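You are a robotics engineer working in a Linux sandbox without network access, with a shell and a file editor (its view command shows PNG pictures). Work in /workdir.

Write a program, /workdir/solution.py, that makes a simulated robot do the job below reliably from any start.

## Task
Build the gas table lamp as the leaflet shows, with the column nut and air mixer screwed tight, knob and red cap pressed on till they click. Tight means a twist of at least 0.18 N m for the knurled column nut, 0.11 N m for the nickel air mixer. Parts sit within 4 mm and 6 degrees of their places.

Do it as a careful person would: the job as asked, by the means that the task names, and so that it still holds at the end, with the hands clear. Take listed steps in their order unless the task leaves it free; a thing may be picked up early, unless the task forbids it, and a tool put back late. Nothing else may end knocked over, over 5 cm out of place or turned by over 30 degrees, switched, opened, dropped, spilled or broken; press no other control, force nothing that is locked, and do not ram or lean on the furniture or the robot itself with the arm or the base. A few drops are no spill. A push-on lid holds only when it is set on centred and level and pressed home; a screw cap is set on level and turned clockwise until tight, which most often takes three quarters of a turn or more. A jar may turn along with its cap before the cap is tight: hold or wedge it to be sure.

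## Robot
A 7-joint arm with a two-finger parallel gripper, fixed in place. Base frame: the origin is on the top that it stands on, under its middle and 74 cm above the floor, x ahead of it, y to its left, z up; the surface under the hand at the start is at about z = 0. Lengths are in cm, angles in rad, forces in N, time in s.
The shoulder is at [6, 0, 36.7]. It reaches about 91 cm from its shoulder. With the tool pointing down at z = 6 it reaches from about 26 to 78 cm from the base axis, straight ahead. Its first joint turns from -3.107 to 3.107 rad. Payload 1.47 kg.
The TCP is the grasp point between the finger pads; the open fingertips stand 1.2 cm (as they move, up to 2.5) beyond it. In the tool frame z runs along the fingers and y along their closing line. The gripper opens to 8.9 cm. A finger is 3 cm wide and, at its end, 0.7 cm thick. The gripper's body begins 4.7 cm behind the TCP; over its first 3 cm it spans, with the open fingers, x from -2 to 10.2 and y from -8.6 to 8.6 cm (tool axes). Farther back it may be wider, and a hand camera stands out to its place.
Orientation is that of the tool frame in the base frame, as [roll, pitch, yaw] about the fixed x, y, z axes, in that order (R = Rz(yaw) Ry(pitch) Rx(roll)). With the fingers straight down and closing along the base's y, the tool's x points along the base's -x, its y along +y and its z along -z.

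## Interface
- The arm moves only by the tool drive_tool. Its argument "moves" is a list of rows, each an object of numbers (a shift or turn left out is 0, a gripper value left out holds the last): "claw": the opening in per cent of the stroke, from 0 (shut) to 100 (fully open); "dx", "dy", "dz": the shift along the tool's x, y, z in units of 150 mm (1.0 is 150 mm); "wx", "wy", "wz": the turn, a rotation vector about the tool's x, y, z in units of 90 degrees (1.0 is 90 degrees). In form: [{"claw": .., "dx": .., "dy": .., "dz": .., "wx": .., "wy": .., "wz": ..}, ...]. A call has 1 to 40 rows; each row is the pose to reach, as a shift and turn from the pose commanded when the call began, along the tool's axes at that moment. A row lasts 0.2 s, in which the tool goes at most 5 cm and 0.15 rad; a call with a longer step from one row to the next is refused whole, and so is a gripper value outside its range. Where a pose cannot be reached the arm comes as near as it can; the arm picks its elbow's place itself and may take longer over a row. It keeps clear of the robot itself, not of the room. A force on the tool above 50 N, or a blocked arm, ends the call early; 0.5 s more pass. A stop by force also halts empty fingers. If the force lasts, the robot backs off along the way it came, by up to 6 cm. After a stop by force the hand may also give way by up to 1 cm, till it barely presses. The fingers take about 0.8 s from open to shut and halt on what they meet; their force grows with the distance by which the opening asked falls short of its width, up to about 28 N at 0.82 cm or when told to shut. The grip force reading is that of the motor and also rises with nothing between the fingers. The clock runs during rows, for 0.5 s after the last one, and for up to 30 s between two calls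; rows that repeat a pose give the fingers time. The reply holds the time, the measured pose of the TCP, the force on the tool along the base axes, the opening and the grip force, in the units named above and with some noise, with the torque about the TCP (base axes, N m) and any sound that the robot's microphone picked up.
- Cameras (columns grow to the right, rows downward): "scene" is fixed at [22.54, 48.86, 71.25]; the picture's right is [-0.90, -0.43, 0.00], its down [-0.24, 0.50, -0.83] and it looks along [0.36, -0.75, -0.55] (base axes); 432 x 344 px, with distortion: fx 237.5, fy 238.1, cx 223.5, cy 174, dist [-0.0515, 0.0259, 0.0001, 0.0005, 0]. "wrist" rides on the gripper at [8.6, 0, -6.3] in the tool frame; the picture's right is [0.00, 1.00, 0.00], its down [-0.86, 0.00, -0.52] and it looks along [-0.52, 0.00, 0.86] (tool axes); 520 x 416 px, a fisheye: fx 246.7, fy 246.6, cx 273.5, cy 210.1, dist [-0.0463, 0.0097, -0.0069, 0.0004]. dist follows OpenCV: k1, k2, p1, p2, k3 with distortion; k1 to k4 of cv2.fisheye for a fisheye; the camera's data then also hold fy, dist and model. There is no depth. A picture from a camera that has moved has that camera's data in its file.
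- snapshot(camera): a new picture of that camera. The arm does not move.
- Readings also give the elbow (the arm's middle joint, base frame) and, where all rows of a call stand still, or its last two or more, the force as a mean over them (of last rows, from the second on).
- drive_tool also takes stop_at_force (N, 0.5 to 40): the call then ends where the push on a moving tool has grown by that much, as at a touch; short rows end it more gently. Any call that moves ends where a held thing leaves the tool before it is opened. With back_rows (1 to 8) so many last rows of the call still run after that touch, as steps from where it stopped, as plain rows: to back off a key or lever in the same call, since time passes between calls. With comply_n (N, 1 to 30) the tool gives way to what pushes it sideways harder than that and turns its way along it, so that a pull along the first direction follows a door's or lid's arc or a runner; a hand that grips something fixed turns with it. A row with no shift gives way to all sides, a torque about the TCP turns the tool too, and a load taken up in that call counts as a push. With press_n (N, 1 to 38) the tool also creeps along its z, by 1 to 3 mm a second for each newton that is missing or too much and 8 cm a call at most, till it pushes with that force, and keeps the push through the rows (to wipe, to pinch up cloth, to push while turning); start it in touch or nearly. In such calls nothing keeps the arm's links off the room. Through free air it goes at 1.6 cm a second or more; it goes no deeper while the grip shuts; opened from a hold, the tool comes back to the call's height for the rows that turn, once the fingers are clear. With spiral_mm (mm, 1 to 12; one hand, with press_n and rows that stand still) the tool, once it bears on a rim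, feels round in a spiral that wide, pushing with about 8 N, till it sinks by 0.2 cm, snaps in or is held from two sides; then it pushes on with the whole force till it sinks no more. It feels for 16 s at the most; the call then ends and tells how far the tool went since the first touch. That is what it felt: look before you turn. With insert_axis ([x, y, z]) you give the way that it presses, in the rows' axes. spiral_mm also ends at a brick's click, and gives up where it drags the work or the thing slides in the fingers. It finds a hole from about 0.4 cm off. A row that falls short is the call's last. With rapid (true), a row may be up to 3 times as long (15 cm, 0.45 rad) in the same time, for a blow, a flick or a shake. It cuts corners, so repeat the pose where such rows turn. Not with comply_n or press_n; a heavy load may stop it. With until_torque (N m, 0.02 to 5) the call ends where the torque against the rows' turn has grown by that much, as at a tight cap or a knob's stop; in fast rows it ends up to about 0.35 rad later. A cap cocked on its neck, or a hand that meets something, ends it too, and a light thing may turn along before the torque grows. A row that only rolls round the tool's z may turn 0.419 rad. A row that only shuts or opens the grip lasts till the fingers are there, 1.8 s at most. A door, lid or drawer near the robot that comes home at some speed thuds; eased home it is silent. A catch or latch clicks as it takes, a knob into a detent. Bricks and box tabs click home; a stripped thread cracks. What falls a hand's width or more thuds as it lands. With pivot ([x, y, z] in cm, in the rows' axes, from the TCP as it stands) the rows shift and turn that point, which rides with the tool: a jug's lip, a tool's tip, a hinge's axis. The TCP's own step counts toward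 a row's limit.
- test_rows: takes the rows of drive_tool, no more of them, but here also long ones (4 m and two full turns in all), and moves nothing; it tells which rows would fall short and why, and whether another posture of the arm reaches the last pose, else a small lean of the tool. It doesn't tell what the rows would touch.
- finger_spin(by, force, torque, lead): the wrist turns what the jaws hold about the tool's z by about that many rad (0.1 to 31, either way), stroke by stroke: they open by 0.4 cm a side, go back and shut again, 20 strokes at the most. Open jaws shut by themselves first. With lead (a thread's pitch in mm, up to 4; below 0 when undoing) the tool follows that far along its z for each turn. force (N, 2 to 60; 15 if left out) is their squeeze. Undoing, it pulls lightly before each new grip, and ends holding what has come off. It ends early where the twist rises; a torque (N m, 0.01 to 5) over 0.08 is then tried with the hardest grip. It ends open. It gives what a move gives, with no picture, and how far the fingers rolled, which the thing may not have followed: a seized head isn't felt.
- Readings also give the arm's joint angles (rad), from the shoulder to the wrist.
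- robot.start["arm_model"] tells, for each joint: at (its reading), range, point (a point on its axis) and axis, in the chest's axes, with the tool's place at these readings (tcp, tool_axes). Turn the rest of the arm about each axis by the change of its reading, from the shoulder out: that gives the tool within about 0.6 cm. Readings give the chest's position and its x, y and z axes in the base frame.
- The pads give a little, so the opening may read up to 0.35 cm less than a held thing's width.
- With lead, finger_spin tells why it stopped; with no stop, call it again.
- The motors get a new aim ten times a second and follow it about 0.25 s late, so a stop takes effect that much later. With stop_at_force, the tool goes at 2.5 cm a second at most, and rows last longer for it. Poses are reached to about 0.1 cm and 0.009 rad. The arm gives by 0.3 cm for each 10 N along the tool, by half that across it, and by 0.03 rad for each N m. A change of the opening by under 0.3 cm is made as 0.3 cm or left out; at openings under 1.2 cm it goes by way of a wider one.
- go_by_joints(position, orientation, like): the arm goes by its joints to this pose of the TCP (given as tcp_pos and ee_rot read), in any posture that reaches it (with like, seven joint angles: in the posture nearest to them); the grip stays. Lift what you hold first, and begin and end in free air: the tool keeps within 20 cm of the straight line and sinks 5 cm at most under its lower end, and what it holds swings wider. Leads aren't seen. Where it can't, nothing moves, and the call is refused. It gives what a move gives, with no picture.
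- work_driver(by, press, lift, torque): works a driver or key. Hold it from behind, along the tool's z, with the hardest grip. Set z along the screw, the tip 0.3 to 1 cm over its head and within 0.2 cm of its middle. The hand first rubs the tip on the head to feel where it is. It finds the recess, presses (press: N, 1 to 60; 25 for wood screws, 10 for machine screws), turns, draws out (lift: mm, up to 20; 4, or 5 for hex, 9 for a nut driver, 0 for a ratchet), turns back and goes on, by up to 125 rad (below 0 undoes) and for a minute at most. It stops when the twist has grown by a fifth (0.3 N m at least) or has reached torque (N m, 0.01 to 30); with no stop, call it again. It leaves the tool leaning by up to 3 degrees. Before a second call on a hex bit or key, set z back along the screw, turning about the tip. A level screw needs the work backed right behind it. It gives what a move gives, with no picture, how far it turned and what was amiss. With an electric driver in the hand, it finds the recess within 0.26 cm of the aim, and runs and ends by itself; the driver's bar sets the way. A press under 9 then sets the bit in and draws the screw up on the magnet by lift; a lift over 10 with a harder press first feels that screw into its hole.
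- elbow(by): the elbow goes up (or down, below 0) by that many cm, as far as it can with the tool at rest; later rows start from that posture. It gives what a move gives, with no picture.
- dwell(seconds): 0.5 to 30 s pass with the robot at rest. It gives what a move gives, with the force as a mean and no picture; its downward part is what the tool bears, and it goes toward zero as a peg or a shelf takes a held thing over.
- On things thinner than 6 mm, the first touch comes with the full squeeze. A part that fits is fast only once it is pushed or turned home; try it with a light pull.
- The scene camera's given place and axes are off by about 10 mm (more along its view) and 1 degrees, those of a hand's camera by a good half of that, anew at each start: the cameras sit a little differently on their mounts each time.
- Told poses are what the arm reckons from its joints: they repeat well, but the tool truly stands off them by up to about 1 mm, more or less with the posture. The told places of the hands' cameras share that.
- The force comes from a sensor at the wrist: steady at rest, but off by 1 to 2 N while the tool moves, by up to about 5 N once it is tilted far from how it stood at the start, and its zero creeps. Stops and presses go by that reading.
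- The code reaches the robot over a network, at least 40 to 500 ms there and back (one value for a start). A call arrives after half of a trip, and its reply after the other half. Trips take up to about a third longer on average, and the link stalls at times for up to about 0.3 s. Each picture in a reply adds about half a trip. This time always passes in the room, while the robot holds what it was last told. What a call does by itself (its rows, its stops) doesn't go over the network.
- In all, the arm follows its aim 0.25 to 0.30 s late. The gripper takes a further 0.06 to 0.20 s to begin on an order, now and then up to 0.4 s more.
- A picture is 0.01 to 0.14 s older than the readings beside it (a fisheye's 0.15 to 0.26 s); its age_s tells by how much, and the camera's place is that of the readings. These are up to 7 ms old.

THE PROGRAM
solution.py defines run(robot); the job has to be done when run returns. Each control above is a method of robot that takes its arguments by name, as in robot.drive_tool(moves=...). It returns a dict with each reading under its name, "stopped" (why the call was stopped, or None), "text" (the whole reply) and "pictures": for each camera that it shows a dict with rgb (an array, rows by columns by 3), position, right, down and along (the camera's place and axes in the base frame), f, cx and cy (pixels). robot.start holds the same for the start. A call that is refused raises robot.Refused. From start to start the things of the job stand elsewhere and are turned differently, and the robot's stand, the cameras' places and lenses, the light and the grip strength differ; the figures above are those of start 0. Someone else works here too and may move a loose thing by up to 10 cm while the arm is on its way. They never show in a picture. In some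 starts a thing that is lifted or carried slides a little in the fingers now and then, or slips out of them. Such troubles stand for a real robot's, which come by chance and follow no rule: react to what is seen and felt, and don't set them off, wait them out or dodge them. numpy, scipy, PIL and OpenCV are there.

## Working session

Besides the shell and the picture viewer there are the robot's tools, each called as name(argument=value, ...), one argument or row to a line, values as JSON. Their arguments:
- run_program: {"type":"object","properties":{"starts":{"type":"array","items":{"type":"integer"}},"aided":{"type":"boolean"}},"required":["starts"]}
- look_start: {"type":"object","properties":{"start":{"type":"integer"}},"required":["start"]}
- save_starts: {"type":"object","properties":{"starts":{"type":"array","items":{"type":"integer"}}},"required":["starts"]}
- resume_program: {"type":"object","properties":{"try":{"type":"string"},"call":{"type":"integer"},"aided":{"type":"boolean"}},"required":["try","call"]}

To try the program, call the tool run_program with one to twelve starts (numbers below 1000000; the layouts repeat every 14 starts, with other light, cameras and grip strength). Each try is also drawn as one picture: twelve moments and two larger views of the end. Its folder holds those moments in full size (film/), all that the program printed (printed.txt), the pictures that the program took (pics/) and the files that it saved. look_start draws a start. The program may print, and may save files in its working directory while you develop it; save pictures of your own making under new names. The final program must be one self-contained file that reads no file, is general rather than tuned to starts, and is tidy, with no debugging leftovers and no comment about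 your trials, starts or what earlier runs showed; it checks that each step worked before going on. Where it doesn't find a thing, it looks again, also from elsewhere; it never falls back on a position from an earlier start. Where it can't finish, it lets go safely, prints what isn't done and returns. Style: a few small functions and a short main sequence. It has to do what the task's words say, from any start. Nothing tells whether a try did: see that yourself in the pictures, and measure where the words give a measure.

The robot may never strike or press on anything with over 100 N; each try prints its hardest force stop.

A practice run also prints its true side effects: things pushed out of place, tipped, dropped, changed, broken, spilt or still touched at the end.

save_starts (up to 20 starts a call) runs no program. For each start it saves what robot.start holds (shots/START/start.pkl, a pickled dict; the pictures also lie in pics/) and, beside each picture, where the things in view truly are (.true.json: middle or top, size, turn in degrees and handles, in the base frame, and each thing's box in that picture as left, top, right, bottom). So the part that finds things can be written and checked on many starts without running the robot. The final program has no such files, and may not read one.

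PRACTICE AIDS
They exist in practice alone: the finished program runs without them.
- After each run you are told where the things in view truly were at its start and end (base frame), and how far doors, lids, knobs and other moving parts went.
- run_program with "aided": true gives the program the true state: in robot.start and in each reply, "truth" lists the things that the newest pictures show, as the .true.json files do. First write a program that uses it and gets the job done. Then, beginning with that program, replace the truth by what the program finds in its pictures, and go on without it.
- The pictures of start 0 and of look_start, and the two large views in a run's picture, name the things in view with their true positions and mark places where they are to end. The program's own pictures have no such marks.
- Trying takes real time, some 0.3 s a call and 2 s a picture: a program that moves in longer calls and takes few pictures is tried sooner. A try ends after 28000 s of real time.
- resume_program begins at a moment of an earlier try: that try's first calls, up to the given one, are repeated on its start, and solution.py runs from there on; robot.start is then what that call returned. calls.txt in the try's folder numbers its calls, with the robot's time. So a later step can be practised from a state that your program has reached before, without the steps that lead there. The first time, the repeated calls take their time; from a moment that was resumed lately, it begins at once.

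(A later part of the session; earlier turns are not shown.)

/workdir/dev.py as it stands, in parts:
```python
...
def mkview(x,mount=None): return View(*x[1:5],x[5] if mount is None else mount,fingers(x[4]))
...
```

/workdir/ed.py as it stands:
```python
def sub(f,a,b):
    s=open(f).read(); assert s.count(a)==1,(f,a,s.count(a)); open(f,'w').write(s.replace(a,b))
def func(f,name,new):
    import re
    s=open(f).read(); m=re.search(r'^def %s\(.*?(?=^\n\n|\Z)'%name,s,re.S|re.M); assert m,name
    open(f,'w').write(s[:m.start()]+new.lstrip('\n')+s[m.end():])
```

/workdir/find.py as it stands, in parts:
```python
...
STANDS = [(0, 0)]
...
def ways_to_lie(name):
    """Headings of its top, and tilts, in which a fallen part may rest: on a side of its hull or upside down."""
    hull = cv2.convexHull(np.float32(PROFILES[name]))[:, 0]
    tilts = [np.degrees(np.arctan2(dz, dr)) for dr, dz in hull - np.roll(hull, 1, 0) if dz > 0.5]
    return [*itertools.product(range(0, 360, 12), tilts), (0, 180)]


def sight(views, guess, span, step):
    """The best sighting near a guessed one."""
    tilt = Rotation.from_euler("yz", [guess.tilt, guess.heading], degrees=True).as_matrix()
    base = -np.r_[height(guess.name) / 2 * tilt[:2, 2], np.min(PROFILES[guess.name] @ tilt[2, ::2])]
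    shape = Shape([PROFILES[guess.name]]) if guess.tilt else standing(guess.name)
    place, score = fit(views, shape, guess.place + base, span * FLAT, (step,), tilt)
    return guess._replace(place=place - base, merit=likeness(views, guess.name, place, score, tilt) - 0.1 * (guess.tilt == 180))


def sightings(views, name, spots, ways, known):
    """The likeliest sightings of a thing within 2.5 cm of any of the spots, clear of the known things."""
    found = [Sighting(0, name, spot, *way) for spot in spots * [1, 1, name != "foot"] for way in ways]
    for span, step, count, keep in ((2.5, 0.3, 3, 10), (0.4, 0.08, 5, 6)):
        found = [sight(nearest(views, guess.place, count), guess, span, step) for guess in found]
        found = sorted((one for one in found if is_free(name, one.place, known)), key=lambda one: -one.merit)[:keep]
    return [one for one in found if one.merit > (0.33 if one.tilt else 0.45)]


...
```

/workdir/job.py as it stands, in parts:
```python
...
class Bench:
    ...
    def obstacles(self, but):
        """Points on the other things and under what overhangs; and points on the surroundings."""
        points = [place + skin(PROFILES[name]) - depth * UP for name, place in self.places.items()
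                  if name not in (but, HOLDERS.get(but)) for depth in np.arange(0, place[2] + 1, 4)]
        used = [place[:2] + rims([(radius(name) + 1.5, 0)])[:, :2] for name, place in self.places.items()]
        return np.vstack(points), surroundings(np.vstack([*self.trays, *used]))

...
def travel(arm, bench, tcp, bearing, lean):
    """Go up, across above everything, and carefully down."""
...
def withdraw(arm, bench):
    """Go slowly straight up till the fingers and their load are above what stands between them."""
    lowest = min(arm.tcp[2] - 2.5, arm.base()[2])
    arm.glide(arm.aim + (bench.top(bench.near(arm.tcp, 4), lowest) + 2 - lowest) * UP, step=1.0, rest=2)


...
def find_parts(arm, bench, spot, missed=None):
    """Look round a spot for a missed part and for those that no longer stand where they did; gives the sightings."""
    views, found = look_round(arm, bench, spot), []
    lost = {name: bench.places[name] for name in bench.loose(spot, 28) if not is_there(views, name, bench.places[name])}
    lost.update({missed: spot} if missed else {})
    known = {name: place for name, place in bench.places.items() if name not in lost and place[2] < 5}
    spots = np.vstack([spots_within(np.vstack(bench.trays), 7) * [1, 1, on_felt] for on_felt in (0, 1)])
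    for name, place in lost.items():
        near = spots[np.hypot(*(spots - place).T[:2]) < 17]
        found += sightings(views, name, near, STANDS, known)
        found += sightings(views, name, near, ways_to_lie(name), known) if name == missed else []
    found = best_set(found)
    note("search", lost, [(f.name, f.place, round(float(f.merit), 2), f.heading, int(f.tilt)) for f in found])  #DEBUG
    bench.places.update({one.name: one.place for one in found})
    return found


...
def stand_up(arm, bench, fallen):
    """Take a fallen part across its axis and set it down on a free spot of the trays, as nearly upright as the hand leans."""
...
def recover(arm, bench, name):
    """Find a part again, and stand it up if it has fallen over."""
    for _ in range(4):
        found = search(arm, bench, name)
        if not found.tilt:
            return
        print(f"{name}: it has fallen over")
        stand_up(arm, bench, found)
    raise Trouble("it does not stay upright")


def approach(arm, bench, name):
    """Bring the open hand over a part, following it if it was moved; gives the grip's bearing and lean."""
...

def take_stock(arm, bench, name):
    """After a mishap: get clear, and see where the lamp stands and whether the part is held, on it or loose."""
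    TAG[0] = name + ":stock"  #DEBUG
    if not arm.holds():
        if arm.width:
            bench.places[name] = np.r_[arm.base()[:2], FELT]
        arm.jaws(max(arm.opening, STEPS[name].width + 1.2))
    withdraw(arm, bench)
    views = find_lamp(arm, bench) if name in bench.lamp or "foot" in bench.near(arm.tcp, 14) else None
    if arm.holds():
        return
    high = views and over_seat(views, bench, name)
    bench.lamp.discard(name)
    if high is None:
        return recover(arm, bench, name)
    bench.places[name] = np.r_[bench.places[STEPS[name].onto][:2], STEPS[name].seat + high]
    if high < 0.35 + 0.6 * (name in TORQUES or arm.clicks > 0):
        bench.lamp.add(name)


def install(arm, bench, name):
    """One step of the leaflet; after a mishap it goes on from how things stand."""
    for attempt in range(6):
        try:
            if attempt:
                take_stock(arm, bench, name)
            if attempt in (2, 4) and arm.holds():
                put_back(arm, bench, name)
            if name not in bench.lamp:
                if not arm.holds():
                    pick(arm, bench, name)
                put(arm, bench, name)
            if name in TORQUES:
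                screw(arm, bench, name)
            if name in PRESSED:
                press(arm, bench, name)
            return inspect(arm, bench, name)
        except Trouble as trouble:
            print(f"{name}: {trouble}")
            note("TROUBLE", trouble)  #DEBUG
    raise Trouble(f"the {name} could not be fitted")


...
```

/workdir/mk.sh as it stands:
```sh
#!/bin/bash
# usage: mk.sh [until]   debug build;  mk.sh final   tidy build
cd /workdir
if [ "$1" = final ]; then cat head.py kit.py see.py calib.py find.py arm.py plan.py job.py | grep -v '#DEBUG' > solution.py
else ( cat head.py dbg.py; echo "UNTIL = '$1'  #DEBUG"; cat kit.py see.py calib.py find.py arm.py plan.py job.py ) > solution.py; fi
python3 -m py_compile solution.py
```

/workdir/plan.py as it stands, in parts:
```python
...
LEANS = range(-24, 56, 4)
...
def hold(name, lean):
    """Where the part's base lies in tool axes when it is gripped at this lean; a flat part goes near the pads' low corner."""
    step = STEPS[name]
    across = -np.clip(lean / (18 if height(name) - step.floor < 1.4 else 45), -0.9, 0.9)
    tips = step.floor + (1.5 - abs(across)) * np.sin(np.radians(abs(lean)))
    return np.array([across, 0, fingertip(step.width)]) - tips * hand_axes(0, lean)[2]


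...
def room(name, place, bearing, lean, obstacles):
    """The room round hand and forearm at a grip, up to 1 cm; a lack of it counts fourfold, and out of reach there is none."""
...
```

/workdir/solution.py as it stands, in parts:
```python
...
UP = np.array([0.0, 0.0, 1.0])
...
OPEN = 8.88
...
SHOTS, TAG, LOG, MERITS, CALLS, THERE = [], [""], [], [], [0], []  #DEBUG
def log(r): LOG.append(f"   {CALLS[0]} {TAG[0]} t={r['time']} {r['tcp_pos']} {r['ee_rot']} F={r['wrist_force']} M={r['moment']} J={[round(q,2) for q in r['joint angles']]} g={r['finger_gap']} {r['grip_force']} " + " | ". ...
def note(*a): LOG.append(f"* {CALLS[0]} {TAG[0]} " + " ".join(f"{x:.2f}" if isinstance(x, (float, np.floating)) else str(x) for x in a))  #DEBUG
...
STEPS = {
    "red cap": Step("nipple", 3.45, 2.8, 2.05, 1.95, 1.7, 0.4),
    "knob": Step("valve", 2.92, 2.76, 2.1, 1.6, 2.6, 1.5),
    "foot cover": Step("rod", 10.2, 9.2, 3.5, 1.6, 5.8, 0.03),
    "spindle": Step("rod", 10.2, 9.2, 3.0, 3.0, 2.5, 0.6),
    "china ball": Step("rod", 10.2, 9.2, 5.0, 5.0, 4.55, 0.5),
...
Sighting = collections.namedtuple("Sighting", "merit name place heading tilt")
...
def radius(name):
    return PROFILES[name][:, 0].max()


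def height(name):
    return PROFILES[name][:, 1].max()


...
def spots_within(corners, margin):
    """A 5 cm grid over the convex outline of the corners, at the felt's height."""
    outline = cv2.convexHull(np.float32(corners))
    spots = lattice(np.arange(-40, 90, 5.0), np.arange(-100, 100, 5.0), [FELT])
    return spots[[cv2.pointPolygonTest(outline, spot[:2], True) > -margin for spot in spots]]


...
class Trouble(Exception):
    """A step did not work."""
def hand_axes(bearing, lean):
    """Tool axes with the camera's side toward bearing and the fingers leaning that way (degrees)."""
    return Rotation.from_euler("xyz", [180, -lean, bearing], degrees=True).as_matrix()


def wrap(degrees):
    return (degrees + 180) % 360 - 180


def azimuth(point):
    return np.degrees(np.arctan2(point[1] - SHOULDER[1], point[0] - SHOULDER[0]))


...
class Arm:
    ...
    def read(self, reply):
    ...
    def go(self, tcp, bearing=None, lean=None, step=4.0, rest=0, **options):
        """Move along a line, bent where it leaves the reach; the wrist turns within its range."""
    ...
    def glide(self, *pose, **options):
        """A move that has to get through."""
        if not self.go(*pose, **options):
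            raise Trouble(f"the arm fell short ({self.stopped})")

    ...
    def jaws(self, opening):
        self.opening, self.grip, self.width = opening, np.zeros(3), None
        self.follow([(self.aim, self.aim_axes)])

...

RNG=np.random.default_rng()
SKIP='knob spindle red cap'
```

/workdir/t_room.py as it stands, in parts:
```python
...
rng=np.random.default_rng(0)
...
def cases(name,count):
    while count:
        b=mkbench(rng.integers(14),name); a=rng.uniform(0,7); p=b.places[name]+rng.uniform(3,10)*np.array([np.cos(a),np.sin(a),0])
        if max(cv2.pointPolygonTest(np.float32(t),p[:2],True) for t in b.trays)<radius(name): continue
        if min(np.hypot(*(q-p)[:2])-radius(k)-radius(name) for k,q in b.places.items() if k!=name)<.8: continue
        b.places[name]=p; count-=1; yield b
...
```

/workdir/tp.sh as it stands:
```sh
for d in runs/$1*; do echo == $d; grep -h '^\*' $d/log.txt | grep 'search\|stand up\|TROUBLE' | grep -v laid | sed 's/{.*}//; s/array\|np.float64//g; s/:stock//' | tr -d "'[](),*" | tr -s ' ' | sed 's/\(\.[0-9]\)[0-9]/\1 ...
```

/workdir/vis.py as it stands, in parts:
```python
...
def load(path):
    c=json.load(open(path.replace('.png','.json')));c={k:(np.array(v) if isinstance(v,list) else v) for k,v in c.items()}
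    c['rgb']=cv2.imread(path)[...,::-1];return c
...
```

```bash
cd /workdir && for s in 1 9 12 4; do echo == $s; grep -h '^\*' runs/043_start$s/log.txt | grep 'search\|stand up\|TROUBLE\| lay \|unwound' | grep -v '\[\]$' | sed 's/{.*}//; s/array\|np.float64//g; s/:stock//' | tr -d "'[](),*" | tr -s ' ' | sed 's/\(\.[0-9]\)[0-9]*/\1/g' | cut -c1-130 | head -24; done
```

```text
== 1
 20 unwound -2.1 0.4 1.2 2.1 -0.2 1.0 -2.0 -1.0 0.0 0.0 2.1 0.2 1.1 -2.3
 189 collar:lay lay 0.0 -16 60 1.8 25. -65. 0.9
 197 collar:lay TROUBLE the arm fell short stopped in row 4: the arm was blocked hand on something outside; the commanded pose is 
 202 collar unwound -0.1 1.2 -1.0 1.9 1.0 -0.0 0.3 -0.0 1.0 -1.1 2.0 0.5 -0.0 0.6
 206 collar unwound -0.7 0.9 -1.0 1.4 0.8 1.2 1.2 -1.3 0.5 -0.0 1.3 0.0 1.1 1.6
 222 collar search collar 25.0 -65.6 0.9 0.3 72 88
 222 collar stand up 325.7 52 -28.0 -0.6 25. -20. 0.9
 239 collar search collar 24.6 -19.5 0.9 0.8 0 0
 290 column nut:screw unwound 0.1 0.6 -1.1 2.1 0.7 0.8 2.9 -0.8 0.1 -0.0 2.2 0.0 0.7 -2.8
 305 air mixer:lay lay 0.0 -24 60 1.9 35. -60. 0.9
 314 air mixer:lay unwound 0.0 1.3 -1.2 1.7 0.2 0.4 1.3 -0.1 0.8 -0.9 1.7 -0.6 0.6 1.8
 318 air mixer:lay TROUBLE laid
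 327 air mixer search air mixer 35.7 -59.7 0.9 0.6 72 99
 327 air mixer stand up 315.5 52 -28.0 1.4 25. -20. 0.9
 330 air mixer unwound 0.0 1.3 -1.1 1.8 0.8 0.2 0.6 -0.1 0.8 -1.0 1.9 -0.4 0.2 1.5
 346 air mixer search air mixer 24.7 -19.9 0.9 1.0 0 0
 371 air mixer:screw unwound 0.1 0.5 -1.2 2.1 0.7 0.8 2.9 -0.9 0.1 -0.0 2.1 0.0 0.8 -2.8
 415 mixing tube:lay lay 30.0 40 60 0.4 35. -60. 0.9
 424 mixing tube:lay unwound -2.2 1.2 1.3 1.9 0.9 -0.3 -2.1 -2.2 0.9 1.0 2.1 -0.5 -0.1 -0.5
 425 mixing tube:lay TROUBLE the arm fell short stopped in row 2: the force on the tool changed by as much as was asked; the comma
 429 mixing tube unwound -2.2 0.9 1.0 2.0 -0.5 -0.2 -0.5 -2.3 0.8 1.1 2.0 -0.5 -0.1 -0.4
 435 mixing tube search mixing tube 46.0 -73.9 0. 0.3 228 101 mantle 38.0 -64.4 0.9 0.6 0 0
 435 mixing tube TROUBLE it has fallen where the hand cannot take it
 443 mixing tube search mixing tube 46.0 -73.9 0. 0.4 228 101
== 9
 161 china ball:lay lay -109.8 -24 60 1.9 30. -65. 0.9
 170 china ball:lay unwound -2.2 1.2 1.0 1.5 0.0 0.6 -1.6 -1.9 0.8 0.6 1.5 0.7 0.8 -1.9
 175 china ball:lay TROUBLE laid
 184 china ball search china ball 32.5 -65.6 0.9 1.0 0 0
 208 collar:pick unwound 0.9 -0.3 -2.0 2.3 -0.5 0.6 0.3 -1.0 0.0 -0.0 2.3 -0.0 0.7 0.0
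 235 column nut:lay lay -0.0 -4 60 1.7 30. -60. 0.9
 244 column nut:lay unwound -2.3 1.1 1.1 2.0 0.3 0.0 -1.6 -2.4 1.0 1.2 2.0 0.3 0.1 -1.5
 248 column nut:lay TROUBLE laid
 253 column nut unwound -2.4 1.0 1.2 2.0 0.3 0.1 -1.6 -2.4 0.8 1.2 2.0 0.7 0.2 -1.7
 259 column nut search column nut 28.0 -58.9 0.9 0.8 144 129
 259 column nut stand up 213.4 -24 60.0 1.1 25. -70. 0.9
 276 column nut search column nut 24.7 -69.1 0.9 0.6 0 0
 298 column nut:screw unwound 0.0 0.3 -1.1 2.4 0.5 0.5 -0.3 -0.6 -0.0 -0.4 2.4 -0.0 0.6 0.0
 308 column nut:screw unwound 0.1 0.5 -1.2 2.3 0.7 0.8 2.9 -0.7 0.0 -0.2 2.3 0.0 0.7 -2.7
 321 air mixer:lay lay 0.0 -24 60 1.9 25. -70. 0.9
 332 air mixer:lay TROUBLE laid
 341 air mixer search air mixer 25. -69.5 0.9 0.5 108 99
 341 air mixer stand up 182.7 -24 60.0 1.4 25. -70. 0.9
 359 air mixer search air mixer 24.8 -69.5 0.9 1.0 0 0
 388 air mixer:screw unwound 0.2 0.5 -1.3 2.3 0.7 0.8 2.9 -0.6 -0.0 -0.4 2.3 0.0 0.8 -2.7
 429 mixing tube:lay lay -9.9 24 60 0.8 20. -60. 0.9
 438 mixing tube:lay unwound -0.0 1.3 -1.3 1.7 0.3 0.8 1.4 -0.4 0.6 -0.7 1.6 -0.7 1.0 1.9
 443 mixing tube:lay TROUBLE laid
 452 mixing tube search mixing tube 21.3 -58.5 0.9 0.4 24 101 burner head 30.1 -80.2 0.9 0.6 0 0 chimney 46.8 -63.7 0. 0.4 0 0
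== 12
 18 unwound -2.2 0.5 1.3 2.2 -0.5 0.6 -0.3 -1.2 0.0 0.2 2.1 0.2 0.7 -0.9
 168 china ball:lay lay -109.9 -16 60 1.8 25. -55. 0.9
 177 china ball:lay unwound 0.0 1.1 -1.1 1.8 -0.0 0.6 1.7 -0.2 0.6 -0.7 1.8 -0.8 0.9 2.1
 181 china ball:lay TROUBLE laid
 190 china ball search china ball 23.6 -56.6 0.9 0.9 0 0
 217 collar:lay lay 0.0 -20 60 1.8 35. -60. 0.9
 226 collar:lay unwound 0.0 1.2 -1.1 1.9 0.1 0.0 1.3 0.0 1.0 -1.1 1.9 -0.5 0.1 1.7
 230 collar:lay TROUBLE laid
 235 collar unwound 0.0 1.0 -1.1 1.9 -0.5 0.0 1.7 0.0 0.8 -1.1 1.9 -0.7 0.2 1.7
 253 collar search collar 34.3 -60.3 0.9 0.3 72 88
 253 collar stand up 136.8 -24 60.0 1.6 35. -65. 0.9
 255 collar TROUBLE the arm fell short stopped in row 4: the force on the tool changed by as much as was asked; the commanded pose
 264 collar search collar 46.4 -65.8 0.9 0.3 0 88
 264 collar TROUBLE it has fallen where the hand cannot take it
 272 collar search collar 34.3 -60.2 0.9 0.4 72 88
 272 collar stand up 136.8 -24 60.0 1.7 35. -65. 0.9
 280 collar unwound -0.8 0.7 -0.2 1.6 2.9 0.3 -2.8 -0.7 0.6 -0.4 1.7 2.8 0.2 -2.5
 287 collar unwound -0.6 0.6 -0.5 1.7 2.7 0.2 -2.4 -0.9 0.5 -0.2 2.0 -0.1 -0.5 0.2
 293 collar search collar 35. -64.8 0.9 0.9 0 0
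 341 column nut:screw unwound 0.1 0.6 -1.1 2.2 0.7 0.8 2.9 -0.8 0.1 -0.0 2.2 0.0 0.7 -2.8
 354 air mixer:lay lay -0.0 -24 60 1.9 35. -60. 0.9
 365 air mixer:lay TROUBLE laid
 374 air mixer search air mixer 34.6 -60.3 0.9 0.5 192 99
 374 air mixer stand up 256.5 -24 60.0 1.9 25. -55. 0.9
== 4
 162 china ball:lay lay -109.9 -16 60 1.8 25. -15. 0.9
 174 china ball:lay TROUBLE laid
 179 china ball unwound 2.0 0.7 -1.8 2.9 -0.5 0.6 2.1 2.0 1.0 -1.8 2.9 -0.0 0.7 1.6
 183 china ball unwound 1.8 0.6 -2.6 2.8 0.3 0.8 1.2 -0.8 -0.6 0.0 2.7 0.0 1.0 1.5
 187 china ball search china ball 24.6 -17.1 0.9 0.9 0 0
 214 collar:lay lay -0.0 -24 60 1.9 30. -65. 0.9
 225 collar:lay TROUBLE laid
 230 collar unwound -2.0 0.9 1.0 2.0 0.3 -0.6 -1.1 -1.6 0.5 0.3 2.0 -0.3 -0.4 -0.0
 236 collar search collar 30.2 -65.6 0.9 0.4 120 88
 236 collar stand up 369.7 52 -28.0 1.8 25. -15. 0.9
 239 collar unwound -0.9 0.7 -0.2 1.7 2.3 0.2 -2.2 -1.6 0.6 0.3 2.0 -0.1 -0.3 -0.2
 255 collar search collar 24.4 -14.6 0.9 0.9 0 0
 282 column nut:lay lay -0.0 -16 60 1.8 25. -15. 0.9
 293 column nut:lay TROUBLE laid
 298 column nut unwound 2.3 0.5 -2.0 2.9 -0.5 0.9 2.3 2.7 0.6 -2.4 2.8 -0.6 1.2 2.2
 302 column nut unwound 2.1 0.6 -2.9 2.9 0.1 0.8 1.4 -0.8 -0.6 0.0 2.7 0.0 1.0 1.5
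 306 column nut search column nut 25.3 -13.4 0.9 0.6 72 129
 306 column nut stand up 106.7 -24 60.0 1.5 35. -60. 0.9
 314 column nut unwound -0.4 0.7 -0.7 1.9 2.8 0.4 -2.4 -0.4 0.5 -0.7 1.9 2.7 0.3 -2.4
 321 column nut unwound -0.2 0.7 -0.9 1.9 2.6 0.4 -2.1 -1.1 0.4 0.0 2.2 0.0 -0.5 -0.0
 325 column nut unwound -0.5 1.0 -1.1 1.1 0.9 1.3 1.2 -1.1 0.7 -0.0 1.1 0.0 1.2 1.6
 329 column nut search column nut 34.5 -58.8 0.9 0.9 0 0
 367 air mixer:pick unwound 0.2 0.3 -1.1 2.3 0.4 0.6 2.4 -0.0 0.0 -0.8 2.3 0.0 0.7 2.7
 391 air mixer:screw unwound 0.4 0.4 -1.3 2.3 0.6 0.7 3.0 -0.3 -0.0 -0.5 2.3 -0.0 0.8 -2.7
```

```bash
cd /workdir && python3 - <<'EOF'
from ed import *
func('job.py','stand_up','''def stand_up(arm, bench, fallen):
    """Take a fallen part across its axis and set it down on a free spot of the trays, as nearly upright as the hand leans."""
    name, opening = fallen.name, min(2 * radius(fallen.name) + 1.4, OPEN)
    take, (tcp, bearing, lean), spot = plan_righting(fallen, bench.trays, bench.obstacles(name))
    arm.opening = opening
    travel(arm, bench, *take)
    arm.jaws(0)
    arm.grip = (height(name) + 2.5) * UP
    arm.glide(arm.aim + 4 * UP, step=0.6)
    travel(arm, bench, tcp + (max(height(name) / 2, radius(name)) + 2) * UP, bearing, lean)
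    arm.go(tcp, step=0.1, stop_at_force=3)
    arm.jaws(opening)
    bench.places[name] = spot
    withdraw(arm, bench)
''')
open('plan.py','a').write('''

def plan_righting(fallen, trays, obstacles):
    """The hand's poses for taking a fallen part and for setting it down, and the spot; far leans go sideways."""
    name, low = fallen.name, (0.15 - STEPS[fallen.name].floor) * UP  # low brings the fingertips down to the ground

    def pose(place, bearing, lean):
        return place + low - hand_axes(bearing, lean) @ hold(name, lean), bearing, lean

    grips = [(fallen.heading + 90 - 90 * way, lean, np.clip(lean + way * fallen.tilt, -28, 56))
             for way in (1, -1) for lean in LEANS if way * lean * np.cos(np.radians(fallen.heading - azimuth(fallen.place))) < 30]
    taking, bearing, lean, after = max((room(name, fallen.place + low, *grip[:2], obstacles) + abs(grip[2] - grip[1]) / 45, *grip)
                                       for grip in grips)
    spots = np.vstack([spots_within(tray, -4) for tray in trays])
    free = np.log(cdist(spots[:, :2], np.vstack(obstacles)[:, :2]).min(1))
    setting, index, turn = max((room(name, spot + low, azimuth(spot) + turn, after, obstacles) + free[index], index, turn)
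                               for index, spot in enumerate(spots) for turn in (-130, -90, 90, 130))
    note("stand up", wrap(bearing - azimuth(fallen.place)), lean, turn, after, taking, setting, spots[index])  #DEBUG
    if min(taking, setting) < 0:
        raise Trouble("there is no room to stand it up")
    return pose(fallen.place, bearing, lean), pose(spots[index], azimuth(spots[index]) + turn, after), spots[index]
''')
EOF
cat > topple.sh <<'XEOF'
cd /workdir; ./mk.sh "$1" && SKIP="$2" python3 - <<'EOF'
from ed import *
import re,os
sub('solution.py','''                take_stock(arm, bench, name)
''','''                take_stock(arm, bench, name)
            elif radius(name) < 2.5 and name not in SKIP and RNG.uniform() < (1 if "cowl" in name else 0.5):
                TAG[0] = name + ":lay"
                b, l = approach(arm, bench, name)
                stand_up(arm, bench, Sighting(1, name, bench.places[name], b, 90))
                raise Trouble("laid")
''')
open('solution.py','a').write('\n\nRNG=np.random.default_rng()\nSKIP=%r\n'%os.environ['SKIP'])
sub('solution.py','''            print(f"{name}: {trouble}")''','''            pass''')
sub('solution.py','''print(f"{name}: it has fallen over")''','''pass''')
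EOF
XEOF
cat > tp.sh <<'EOF'
for d in runs/$1*; do echo == $d; grep -h '^\*' $d/log.txt | grep 'search\|stand up\|TROUBLE' | grep -v '\[\]$\|laid' | sed 's/{.*}//; s/array\|np.float64//g; s/:stock//' | tr -d "'[](),*" | tr -s ' ' | sed 's/\(\.[0-9]\)[0-9]*/\1/g' | cut -c1-110 | head -${2:-24}; done
EOF
cat > t_pr.py <<'EOF'
__name__='x'; exec(open('t_room.py').read())
for name in ('red cap','collar','column nut','mixing tube','mantle','smoke cowl'):
    for b in cases(name,4):
        t=time.time()
        try: plan_righting(Sighting(1,name,b.places[name],rng.uniform(0,360),90),b.trays,b.obstacles(name))
        except Trouble as e: print(e,end=' ')
        print(name,b.places[name][:2].round(),LOG[-1],round(time.time()-t,1))
EOF
python3 t_pr.py; grep -h '^\*' runs/043_start12/log.txt | grep 'ring.*\(search\|stand up\|TROUBLE\| lay \)' | cut -c1-200 | head -8
```

```text
there is no room to stand it up red cap [ 26. -71.] * 0  stand up -99.88 52 -90 -28 -inf 1.96 [ 30.  -15.    0.9] 0.2
there is no room to stand it up red cap [ 26. -75.] * 0  stand up -22.60 20 130 56 -2.60 1.47 [ 25.  -15.    0.9] 0.2
red cap [ 29. -65.] * 0  stand up -94.74 -24 130 56 2.35 1.85 [ 30.  -15.    0.9] 0.3
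red cap [ 25. -74.] * 0  stand up -59.76 52 -90 -28 2.25 2.30 [ 30.  -15.    0.9] 0.3
collar [ 25. -64.] * 0  stand up 29.26 -12 130 56 1.91 2.01 [ 30.  -15.    0.9] 0.3
collar [ 20. -58.] * 0  stand up 41.82 24 -130 -28 2.16 2.58 [ 35.  -65.    0.9] 0.3
collar [ 20. -69.] * 0  stand up 67.11 -4 90 56 1.60 2.34 [ 30.  -60.    0.9] 0.2
collar [ 20. -64.] * 0  stand up -23.53 -16 -130 56 2.59 2.66 [ 20.  -20.    0.9] 0.2
column nut [ 24. -67.] * 0  stand up 49.28 20 90 56 0.66 2.51 [ 35.  -55.    0.9] 0.3
column nut [ 20. -62.] * 0  stand up -178.54 -16 -130 56 2.57 2.87 [ 20.  -20.    0.9] 0.3
column nut [ 27. -71.] * 0  stand up 58.70 12 90 56 0.80 1.93 [ 35.  -15.    0.9] 0.3
there is no room to stand it up column nut [ 26. -70.] * 0  stand up 12.51 4 -130 56 -1.16 2.66 [ 20.  -20.    0.9] 0.3
there is no room to stand it up mixing tube [ 39. -68.] * 0  stand up 14.56 12 -90 56 -2.37 3.25 [ 25.  -55.    0.9] 0.3
there is no room to stand it up mixing tube [ 42. -70.] * 0  stand up -55.82 52 -130 56 -10.95 2.51 [ 20.  -20.    0.9] 0.2
there is no room to stand it up mixing tube [ 39. -67.] * 0  stand up 72.51 52 130 -28 -inf 2.88 [ 20.  -60.    0.9] 0.2
mixing tube [ 38. -66.] * 0  stand up -34.95 20 -90 56 0.55 3.25 [ 25.  -50.    0.9] 0.3
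there is no room to stand it up mantle [ 39. -72.] * 0  stand up 20.00 20 -90 56 -1.61 3.25 [ 25.  -60.    0.9] 0.3
there is no room to stand it up mantle [ 43. -70.] * 0  stand up 110.04 52 -90 -28 -inf 3.40 [ 30.  -65.    0.9] 0.3
mantle [ 31. -75.] * 0  stand up -46.05 40 90 56 1.36 3.05 [ 30.  -20.    0.9] 0.4
there is no room to stand it up mantle [ 38. -64.] * 0  stand up -8.13 4 90 56 -5.24 3.04 [ 30.  -20.    0.9] 0.4
smoke cowl [ 30. -56.] * 0  stand up -76.47 -24 -90 56 2.78 3.76 [ 30.  -15.    0.9] 1.1
smoke cowl [ 32. -49.] * 0  stand up 18.12 -24 90 56 2.78 3.49 [ 35.  -55.    0.9] 1.0
smoke cowl [ 41. -62.] * 0  stand up -11.55 0 -90 56 2.24 3.76 [ 30.  -15.    0.9] 0.7
smoke cowl [ 35. -56.] * 0  stand up -150.62 -24 90 56 2.78 3.77 [ 30.  -15.    0.9] 0.9
* 429 shutter ring:lay lay 0.02 -16 60 1.84 [ 25.  -55.    0.9]
* 440 shutter ring:lay TROUBLE laid
* 451 shutter ring:stock search {'shutter ring': array([ 25. , -55. ,   0.9])} []
* 457 shutter ring:stock search {'shutter ring': array([ 31.  , -15.25,   0.9 ])} [('shutter ring', array([ 45.62, -12.19,   0.  ]), 0.47, 180, 89)]
* 457 shutter ring:stock stand up 377.10 16 -28.00 -0.61 [ 25.  -55.    0.9]
* 459 shutter ring:stock TROUBLE the arm fell short (stopped in row 5: the force on the tool changed by as much as was asked; the commanded pose now lies on the row's line, as far along as the tool go
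* 470 shutter ring:stock search {'shutter ring': array([ 45.62, -12.19,   0.  ])} []
* 476 shutter ring:stock search {'shutter ring': array([ 31.  , -15.25,   0.9 ])} [('shutter ring', array([ 45.62, -12.11,   0.  ]), 0.48, 180, 89)]
```

```bash
cd /workdir && bash topple.sh "" "knob spindle shutter ring china ball mixing tube"
```

```text
(no output)
```

run_program(
  starts=[9,1,12],
  aided=true,
)

```text
start 9: the program ran to its end; ended at 2122 s after 718 calls; force stops 0; side effects: none; picture: runs/044_start9/film.png
truly, at the start (base frame, cm): table lamp foot middle [25.8, -40.0, 5.1], turned -93.0 degrees; brass foot cover middle [16.8, -22.8, 1.6], turned -90.0 degrees; bronze spindle middle [16.3, -54.0, 1.9], turned -90.0 degrees; blue china ball middle [30.4, -61.2, 2.4], turned -90.0 degrees; copper collar middle [16.3, -60.6, 1.4], turned -90.0 degrees; air shutter ring middle [23.3, -60.6, 1.7], turned -90.0 degrees; blued mixing tube middle [37.3, -73.8, 3.3], turned -90.0 degrees; pierced gallery middle [26.8, -22.8, 1.8], turned -90.0 degrees; bronze burner head middle [23.3, -67.2, 1.9], turned -90.0 degrees; white lamp mantle middle [30.3, -73.8, 3.4], turned -90.0 degrees; shade carrier middle [19.2, -8.5, 1.5], turned -90.0 degrees; glass chimney middle [38.0, -62.6, 5.9], turned -90.0 degrees; green glass shade middle [34.4, -8.5, 4.3], turned -90.0 degrees; nickel shade crown middle [36.8, -22.8, 1.5], turned -90.0 degrees; copper smoke cowl middle [33.8, -54.0, 2.5], turned -90.0 degrees; knurled column nut middle [16.3, -67.2, 2.2], turned -90.0 degrees
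truly, at the end (base frame, cm): table lamp foot middle [25.8, -39.9, 5.1], turned -94.0 degrees; brass foot cover middle [25.9, -38.5, 2.3], turned -87.0 degrees; blue china ball middle [25.9, -38.6, 6.5], turned 25.0 degrees; white lamp mantle middle [26.0, -38.5, 19.1], turned -126.0 degrees; shade carrier middle [25.9, -38.4, 15.6], turned -129.0 degrees; glass chimney middle [26.0, -38.5, 20.1], turned -90.0 degrees; green glass shade middle [26.0, -38.4, 18.7], turned -136.0 degrees; nickel shade crown middle [26.1, -38.5, 21.8], turned -106.0 degrees; copper smoke cowl middle [26.0, -38.6, 25.9], turned -85.0 degrees; black gas knob middle [25.5, -44.7, 3.2], turned -75.0 degrees; gas table lamp leaflet middle [52.6, -40.5, 13.3], turned -89.0 degrees

start 1: the program ran to its end; ended at 1650 s after 641 calls; force stops 0; side effects: none; picture: runs/044_start1/film.png
truly, at the start (base frame, cm): table lamp foot middle [33.4, -39.5, 5.1], turned -97.0 degrees; brass foot cover middle [20.6, -21.7, 1.6], turned -90.0 degrees; bronze spindle middle [20.8, -54.7, 1.9], turned -89.0 degrees; blue china ball middle [35.1, -61.5, 2.4], turned -89.0 degrees; copper collar middle [21.0, -61.3, 1.4], turned -89.0 degrees; air shutter ring middle [28.0, -61.1, 1.7], turned -89.0 degrees; blued mixing tube middle [42.3, -74.0, 3.3], turned -89.0 degrees; pierced gallery middle [30.6, -21.8, 1.8], turned -90.0 degrees; bronze burner head middle [28.1, -67.7, 1.9], turned -89.0 degrees; white lamp mantle middle [35.3, -74.1, 3.4], turned -89.0 degrees; shade carrier middle [23.1, -7.4, 1.5], turned -90.0 degrees; glass chimney middle [42.7, -62.8, 5.9], turned -89.0 degrees; green glass shade middle [38.3, -7.5, 4.3], turned -90.0 degrees; nickel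 shade crown middle [40.6, -21.8, 1.5], turned -90.0 degrees; copper smoke cowl middle [38.3, -54.3, 2.5], turned -89.0 degrees; knurled column nut middle [21.1, -67.9, 2.2], turned -89.0 degrees
truly, at the end (base frame, cm): table lamp foot middle [33.4, -39.5, 5.1], turned -97.0 degrees; brass foot cover middle [33.5, -38.2, 2.3], turned -87.0 degrees; blue china ball middle [33.6, -38.1, 6.5], turned 31.0 degrees; shade carrier middle [33.6, -38.1, 15.6], turned -100.0 degrees; glass chimney middle [33.6, -38.2, 20.1], turned -83.0 degrees; green glass shade middle [33.7, -38.1, 18.7], turned -131.0 degrees; nickel shade crown middle [33.7, -38.1, 21.8], turned -92.0 degrees; copper smoke cowl middle [33.7, -38.2, 25.9], turned -2.0 degrees; black gas knob middle [32.8, -44.3, 3.2], turned -60.0 degrees; gas table lamp leaflet middle [57.0, -39.0, 13.3], turned -90.0 degrees

start 12: the program ran to its end; ended at 1001 s after 355 calls; force stops 0; side effects: none; picture: runs/044_start12/film.png
truly, at the start (base frame, cm): table lamp foot middle [32.4, -39.2, 5.1], turned -93.0 degrees; brass foot cover middle [20.7, -23.8, 1.6], turned -91.0 degrees; bronze spindle middle [21.3, -54.0, 1.9], turned -90.0 degrees; blue china ball middle [35.4, -61.2, 2.4], turned -90.0 degrees; copper collar middle [21.3, -60.6, 1.4], turned -90.0 degrees; air shutter ring middle [28.3, -60.6, 1.7], turned -90.0 degrees; blued mixing tube middle [42.3, -73.8, 3.3], turned -90.0 degrees; pierced gallery middle [30.7, -23.9, 1.8], turned -91.0 degrees; bronze burner head middle [28.3, -67.2, 1.9], turned -90.0 degrees; white lamp mantle middle [35.3, -73.8, 3.4], turned -90.0 degrees; shade carrier middle [23.3, -9.5, 1.5], turned -91.0 degrees; glass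 chimney middle [43.0, -62.6, 5.9], turned -90.0 degrees; green glass shade middle [38.5, -9.7, 4.3], turned -91.0 degrees; nickel shade crown middle [40.7, -24.1, 1.5], turned -91.0 degrees; copper smoke cowl middle [38.8, -54.0, 2.5], turned -90.0 degrees; knurled column nut middle [21.3, -67.2, 2.2], turned -90.0 degrees
truly, at the end (base frame, cm): table lamp foot middle [32.4, -39.2, 5.1], turned -93.0 degrees; brass foot cover middle [32.5, -37.8, 2.3], turned -90.0 degrees; bronze spindle middle [32.5, -37.8, 4.0], turned -70.0 degrees; blue china ball middle [32.5, -37.7, 6.5], turned 29.0 degrees; copper collar middle [32.5, -37.7, 8.5], turned -69.0 degrees; air shutter ring middle [28.3, -60.6, 1.7], turned -90.0 degrees; blued mixing tube middle [42.3, -73.8, 3.3], turned -90.0 degrees; pierced gallery middle [30.7, -23.9, 1.8], turned -91.0 degrees; bronze burner head middle [28.3, -67.2, 1.9], turned -90.0 degrees; white lamp mantle middle [35.3, -73.8, 3.4], turned -90.0 degrees; shade carrier middle [23.3, -9.5, 1.5], turned -91.0 degrees; glass chimney middle [43.0, -62.6, 5.9], turned -90.0 degrees; green glass shade middle [38.5, -9.7, 4.3], turned -91.0 degrees; nickel shade crown middle [40.7, -24.1, 1.5], turned -91.0 degrees; copper smoke cowl middle [38.8, -54.0, 2.5], turned -90.0 degrees; knurled column nut middle [34.9, -65.0, 2.2], turned -47.0 degrees
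Stopped: the column nut could not be fitted. Not done: column nut, air mixer, shutter ring, mixing tube, gallery, burner head, mantle, shade carrier, chimney, shade, shade crown, smoke cowl.
```

```bash
cd /workdir && bash tp.sh 044 20;  grep -h 'nut' runs/044_start12/log.txt | grep -B2 'TROUBLE' | tail -12 | cut -c1-330
```

```text
== runs/044_start1
 31 red cap:lay stand up -0.0 20 130 56 1.7 1.9 30. -15. 0.9
 53 red cap search red cap 29.8 -14.2 0.9 0.7 0 0
 267 air mixer:lay stand up 0.0 -24 130 56 2.7 1.9 30. -15. 0.9
 287 air mixer search air mixer 29.1 -15.4 0.9 0.6 276 99
 287 air mixer stand up 129.7 44 -130 -28.0 2.6 2.7 35. -65. 0.9
 305 air mixer search air mixer 34.7 -65. 0.9 1.0 0 0
 443 mantle:lay stand up -0.0 24 90 56 1.7 3.0 30. -20. 0.9
 468 mantle search mantle 30.3 -19.6 0.9 0.8 0 0
 594 smoke cowl:lay stand up 0.0 -16 90 56 2.6 3.6 30. -15. 0.9
 617 smoke cowl search smoke cowl 32.1 -13.3 0.9 0.8 0 0
== runs/044_start12
 31 red cap:lay stand up 0.0 20 -130 56 1.8 1.3 25. -20. 0.9
 53 red cap search red cap 24.3 -20.2 0.9 0.6 0 0
 240 column nut:lay stand up -0.0 -4 -130 56 2.3 1.3 25. -20. 0.9
 268 column nut search column nut 26.1 -19.9 0.9 0.5 180 129
 268 column nut stand up -135.3 -20 -130 56.0 2.0 1.3 25. -20. 0.9
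 285 column nut search column nut 26.2 -20.3 0.9 0.3 192 90
 285 column nut stand up 57.2 40 -130 -28.0 1.7 2.7 35. -65. 0.9
 306 column nut search column nut 35. -65. 0. 0.9 0 180
 306 column nut stand up -114.0 0 -130 -28 1.6 2.7 35. -65. 0.9
 308 column nut TROUBLE the arm fell short stopped in row 5: the force on the tool changed by as much as was a
 317 column nut search column nut 35. -64.9 0. 0.9 0 180
 317 column nut stand up -114.0 0 -130 -28 1.6 2.7 35. -65. 0.9
 319 column nut TROUBLE the arm fell short stopped in row 5: the force on the tool changed by as much as was a
 328 column nut search column nut 35. -65. 0. 0.9 0 180
 328 column nut stand up -114.0 0 -130 -28 1.6 2.7 35. -65. 0.9
 330 column nut TROUBLE the arm fell short stopped in row 5: the force on the tool changed by as much as was a
 339 column nut search column nut 35. -65. 0. 0.9 0 180
 339 column nut stand up -114.0 0 -130 -28 1.6 2.7 35. -65. 0.9
 341 column nut TROUBLE the arm fell short stopped in row 5: the force on the tool changed by as much as was a
 350 column nut search column nut 35. -65. 0. 0.9 0 180
== runs/044_start9
 183 collar:lay stand up 0.0 -20 90 56 2.6 2.4 30. -60. 0.9
 203 collar search collar 32.1 -59.0 0.9 1.0 0 0
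 261 air mixer:lay stand up -0.0 -24 130 56 2.7 2.4 20. -20. 0.9
 281 air mixer search air mixer 19.2 -20.4 0.9 0.6 264 99
 281 air mixer stand up 141.1 52 -90 -28.0 2.7 2.7 30. -65. 0.9
 298 air mixer search air mixer 30.2 -64.9 0.9 1.0 0 0
 409 burner head:lay stand up -0.0 -4 130 56 2.3 2.6 20. -20. 0.9
 439 burner head search burner head 19.7 -20.7 0.9 0.6 252 103
 439 burner head stand up 128.4 52 130 -28.0 2.7 3.2 20. -60. 0.9
 458 burner head search burner head 19.5 -60.7 0.9 0.9 0 0
 485 mantle:lay stand up -0.0 16 130 56 1.8 2.6 20. -20. 0.9
 506 mantle search mantle 19.3 -22.8 0.9 1.0 264 89
 506 mantle stand up -36.3 -24 130 56.0 2.7 2.6 20. -20. 0.9
 523 mantle search mantle 19.7 -20.6 0.9 0.8 0 0
 530 mantle:pick TROUBLE the arm fell short stopped in row 6: the arm was blocked arm near the robots body; th
 539 mantle search mantle 19.7 -20.5 0.9 0.9 0 0
 654 smoke cowl:lay stand up 0.0 -24 -90 56 2.7 3.4 25. -20. 0.9
 675 smoke cowl search smoke cowl 26.8 -17.8 0.9 0.4 324 132
 675 smoke cowl stand up 4.5 -24 -90 56.0 2.7 3.4 25. -20. 0.9
 693 smoke cowl search smoke cowl 26.2 -18.5 0.9 1.0 0 0
--
   329 column nut:stock t=876.7 [34.98, -64.99, 15.96] [3.14, 0.004, -3.14] F=[-0.3, -0.5, 0.5] M=[0.11, -0.06, 0.0] J=[-0.97, 1.16, -0.45, 0.77, 0.44, 1.27, 1.84] g=4.05 0.0 
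   330 column nut:stock t=883.0 [34.92, -65.12, 3.43] [3.14, 0.002, 3.141] F=[-0.7, -1.0, 2.1] M=[0.04, -0.04, 0.01] J=[-1.01, 1.41, -0.41, 0.66, 0.46, 1.13, 1.85] g=3.04 0.0 stopped in row 5: the force on the tool changed by as much as was asked; the commanded pose now lies on the row's line, as far along as the tool got
* 330 column nut:stock TROUBLE the arm fell short (stopped in row 5: the force on the tool changed by as much as was asked; the commanded pose now lies on the row's line, as far along as the tool got)
--
   340 column nut:stock t=933.8 [34.97, -65.04, 16.01] [3.14, 0.005, -3.142] F=[-0.3, -0.1, 0.3] M=[0.05, -0.05, -0.01] J=[-0.97, 1.17, -0.48, 0.76, 0.46, 1.28, 1.83] g=4.05 0.1 
   341 column nut:stock t=940.1 [34.97, -65.03, 3.41] [3.138, 0.0, -3.14] F=[-1.0, 0.6, 3.2] M=[0.04, -0.03, 0.0] J=[-1.0, 1.42, -0.44, 0.66, 0.48, 1.13, 1.85] g=3.44 0.0 stopped in row 5: the force on the tool changed by as much as was asked; the commanded pose now lies on the row's line, as far along as the tool got
* 341 column nut:stock TROUBLE the arm fell short (stopped in row 5: the force on the tool changed by as much as was asked; the commanded pose now lies on the row's line, as far along as the tool got)
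--
   351 column nut:stock t=989.6 [34.98, -65.03, 16.01] [-3.141, 0.003, -3.138] F=[-0.1, -0.3, 0.6] M=[0.06, -0.03, -0.01] J=[-0.96, 1.17, -0.5, 0.77, 0.48, 1.28, 1.83] g=4.05 0.1 
   352 column nut:stock t=995.9 [35.0, -65.04, 3.42] [3.14, 0.0, -3.137] F=[-1.3, 0.4, 3.3] M=[0.05, -0.05, -0.04] J=[-0.99, 1.42, -0.45, 0.67, 0.5, 1.13, 1.84] g=3.36 0.1 stopped in row 5: the force on the tool changed by as much as was asked; the commanded pose now lies on the row's line, as far along as the tool got
* 352 column nut:stock TROUBLE the arm fell short (stopped in row 5: the force on the tool changed by as much as was asked; the commanded pose now lies on the row's line, as far along as the tool got)
```

```bash
cd /workdir && cat > t_ud.py <<'EOF'
exec(open('dev.py').read()); exec(open('find.py').read().replace('(0.33 if one.tilt else 0.45)','-1'))
for run in ('044_start12','044_start9','044_start1','043_start4','042_start87'):
    S=pickle.load(open(f'runs/{run}/shots.pkl','rb'))
    for tag,g in itertools.groupby(S,key=lambda x:x[0]):
        g=list(g)
        if not tag.endswith('stock'): continue
        n=tag.split(':')[0]; last=None
        for i in range(0,len(g)-2,3):
            t=[t for x in g[i:i+3] for t in x[7] or [] if t['name'].endswith(n.split()[-1])]
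            if not t or t[0]['centre']==last: continue
            last=t[0]['centre']; vs=[mkview(x) for x in g[i:i+3]]; p=np.array([[*last[:2],.9]])
            r=[sightings(vs,n,p*[1,1,z],w,{})[:1] for w in (STANDS,[(0,180)],ways_to_lie(n)[:-1]) for z in (1,0)]
            print(run,n,t[0]['tilt'],'stand/ud/lie (felt,table)',*[f'{x[0].merit:.2f}' if x else '-' for x in r],flush=True)
EOF
python3 t_ud.py
```

```text
044_start12 column nut 132 stand/ud/lie (felt,table) 0.22 0.05 -0.27 0.02 0.30 0.22
044_start12 column nut 90 stand/ud/lie (felt,table) 0.34 0.01 0.06 -0.03 0.38 -0.04
044_start12 column nut 0 stand/ud/lie (felt,table) 0.80 0.35 0.61 0.93 0.67 0.62
044_start9 collar 0 stand/ud/lie (felt,table) 1.01 0.22 0.67 0.03 0.36 0.41
044_start9 air mixer 100 stand/ud/lie (felt,table) 0.05 -0.03 0.28 0.11 0.62 0.41
044_start9 burner head 103 stand/ud/lie (felt,table) 0.09 -0.38 0.05 0.03 0.32 0.24
044_start9 burner head 0 stand/ud/lie (felt,table) 0.98 0.59 0.15 0.65 0.42 0.35
044_start9 mantle 93 stand/ud/lie (felt,table) 0.56 0.45 0.03 0.12 1.03 0.64
044_start9 mantle 0 stand/ud/lie (felt,table) 0.88 0.75 0.41 0.61 0.40 0.31
044_start9 mantle 0 stand/ud/lie (felt,table) 0.91 0.73 0.39 0.60 0.39 0.29
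044_start9 smoke cowl 132 stand/ud/lie (felt,table) 0.11 -0.04 0.10 0.10 0.47 0.28
044_start9 smoke cowl 0 stand/ud/lie (felt,table) 1.00 0.70 0.51 0.81 0.57 0.80
044_start1 red cap 0 stand/ud/lie (felt,table) 0.77 0.44 0.39 0.22 0.45 0.17
044_start1 air mixer 100 stand/ud/lie (felt,table) 0.05 0.02 0.18 0.11 0.61 0.35
044_start1 air mixer 0 stand/ud/lie (felt,table) 1.02 0.59 0.46 0.50 0.41 0.36
044_start1 mantle 0 stand/ud/lie (felt,table) 0.85 0.72 0.40 0.59 0.51 0.36
044_start1 smoke cowl 0 stand/ud/lie (felt,table) 0.85 0.68 0.43 0.72 0.54 0.69
043_start4 china ball 0 stand/ud/lie (felt,table) 0.96 0.43 0.56 0.22 0.53 0.48
043_start4 collar 90 stand/ud/lie (felt,table) -0.32 -0.42 -0.36 -0.48 0.50 0.09
043_start4 collar 0 stand/ud/lie (felt,table) 0.99 0.25 0.74 0.09 0.18 0.30
043_start4 column nut 132 stand/ud/lie (felt,table) 0.27 0.16 0.10 0.30 0.61 0.34
043_start4 column nut 0 stand/ud/lie (felt,table) 1.00 0.45 0.38 0.86 0.69 0.68
043_start4 burner head 103 stand/ud/lie (felt,table) -0.04 -0.41 0.01 -0.19 0.64 0.05
043_start4 burner head 0 stand/ud/lie (felt,table) 0.81 0.37 0.29 0.39 0.43 0.30
043_start4 chimney 0 stand/ud/lie (felt,table) 1.18 0.82 1.01 0.70 0.43 0.44
043_start4 smoke cowl 132 stand/ud/lie (felt,table) 0.35 0.18 0.09 0.24 0.53 0.45
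043_start4 smoke cowl 0 stand/ud/lie (felt,table) 0.79 0.56 0.45 0.75 0.50 0.68
042_start87 spindle 0 stand/ud/lie (felt,table) 0.90 0.51 0.70 0.42 0.21 0.12
042_start87 smoke cowl 0 stand/ud/lie (felt,table) 0.96 0.58 0.55 0.79 0.59 0.76
```

```bash
cd /workdir && python3 - <<'EOF'
from ed import *
sub('job.py','''        found += sightings(views, name, near, STANDS, known)
        found += sightings(views, name, near, ways_to_lie(name), known) if name == missed else []
''','''        found += sightings(views, name, near, STANDS, known)
        if name == missed and not any(one.name == name and one.merit > 0.6 for one in found):
            found += sightings(views, name, near, ways_to_lie(name), known)
''')
sub('find.py','- 0.1 * (guess.tilt == 180)','- 0.2 * (guess.tilt == 180)')
EOF
./mk.sh final; awk 'length>130{print FILENAME": "FNR": "length}' solution.py; wc -l solution.py; python3 -m pyflakes solution.py 2>&1 | head; cat calib.py; grep -n -i 'start\|trial\|earlier\|debug' solution.py | grep '#\|"""'
```

```text
solution.py: 123: 133
solution.py: 343: 131
solution.py: 400: 131
1089 solution.py
python3.13: No module named pyflakes


# ---------------------------------------------------------------- calibrating the camera

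def rays(view, pixels):
    """Unit directions, in the camera's axes, of fisheye pixels."""
    lens = view.lens
    flat = (pixels - [lens["cx"], lens["cy"]]) / [lens["f"], lens["fy"]]
    angle = radius = np.linalg.norm(flat, axis=1, keepdims=True)
    for _ in range(8):
        angle = radius / np.polyval([*lens["dist"][::-1], 1], angle ** 2)
    return np.hstack([unit(flat) * np.sin(angle), np.cos(angle)])


def matched_rays(views):
    """Features seen twice: the two views' numbers, and the two directions."""
    sift, found, numbers, directions = cv2.SIFT_create(contrastThreshold=0.02, enable_precise_upscale=True), [], [], []
    for view in views:
        keys, looks = sift.detectAndCompute(view.rgb, view.free[::2, ::2])
        found.append((rays(view, np.array([key.pt for key in keys])), looks))
    for i, j in itertools.combinations(range(len(views)), 2):
        for best, second in cv2.BFMatcher().knnMatch(found[i][1], found[j][1], k=2):
            if best.distance < 0.75 * second.distance:
                numbers.append((i, j))
                directions.append((found[i][0][best.queryIdx], found[j][0][best.trainIdx]))
    return np.array(numbers), np.array(directions)


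def tcp_in_camera(views, mount):
    """Where the TCP lies in the camera's axes, by the outline of the open fingers."""
    picture = dict(views[0].lens, rgb=np.mean([view.rgb for view in views], 0))
    view = View(picture, np.zeros(3), np.eye(3), views[0].gap, mount)
    pad, tip = view.gap / 2 + 0.06, fingertip(view.gap) - 0.1
    edges = np.array([[(1.33, pad, tip), (-1.47, pad, tip)], [(-1.47, pad, tip), (-1.47, pad, tip - 3.5)],
                      [(1.43, pad + 0.2, tip + 0.1), (1.43, pad + 0.7, tip + 0.1)],
                      [(1.43, pad + 0.7, tip), (1.43, pad + 0.7, tip - 1.5)]])
    starts, ends = np.concatenate([edges, edges * [1, -1, 1]]).swapaxes(0, 1)
    points = np.linspace(starts, ends, 20)[2:-2].reshape(-1, 3)
    tangents, tcp = np.tile(unit(ends - starts), (16, 1)), np.zeros(3)
    for span, step in ((0.6, 0.06), (0.08, 0.01)):
        tcp = tcp + best_shift([(view, points + tcp, tangents)], span * np.eye(3), step)[0]
    return (tcp - view.eye) @ view.frame


def calibrate(views):
    """The camera's true place and turn on the hand: rays to a feature meet, the fingers show where they are."""
    numbers, directions = matched_rays(views)
    tcps, axes = np.array([view.tcp for view in views]), np.array([view.axes for view in views])

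    def misses(mount):
        a, b = np.einsum("nkij,nkj->kni", (axes @ Rotation.from_rotvec(mount[3:]).as_matrix())[numbers], directions)
        base = np.diff((tcps + axes @ mount[:3])[numbers], axis=1)[:, 0]
        spread = np.sqrt(np.sum(np.cross(base, a) ** 2 + np.cross(base, b) ** 2, 1)) + 1e-9
        return views[0].lens["f"] * np.sum(np.cross(a, b) * base, 1) / spread

    def mount_at(turn):
        return np.r_[-Rotation.from_rotvec(turn).apply(tcp), turn]

    mount = MOUNT
    for pixels in (5, 1.5, 0.5):
        mount = least_squares(misses, mount, loss="cauchy", f_scale=pixels, x_scale=[1, 1, 1, .03, .03, .03]).x
    tcp = tcp_in_camera(views, mount)
    return mount_at(least_squares(lambda turn: misses(mount_at(turn)), mount[3:], loss="cauchy", f_scale=0.5).x)
```

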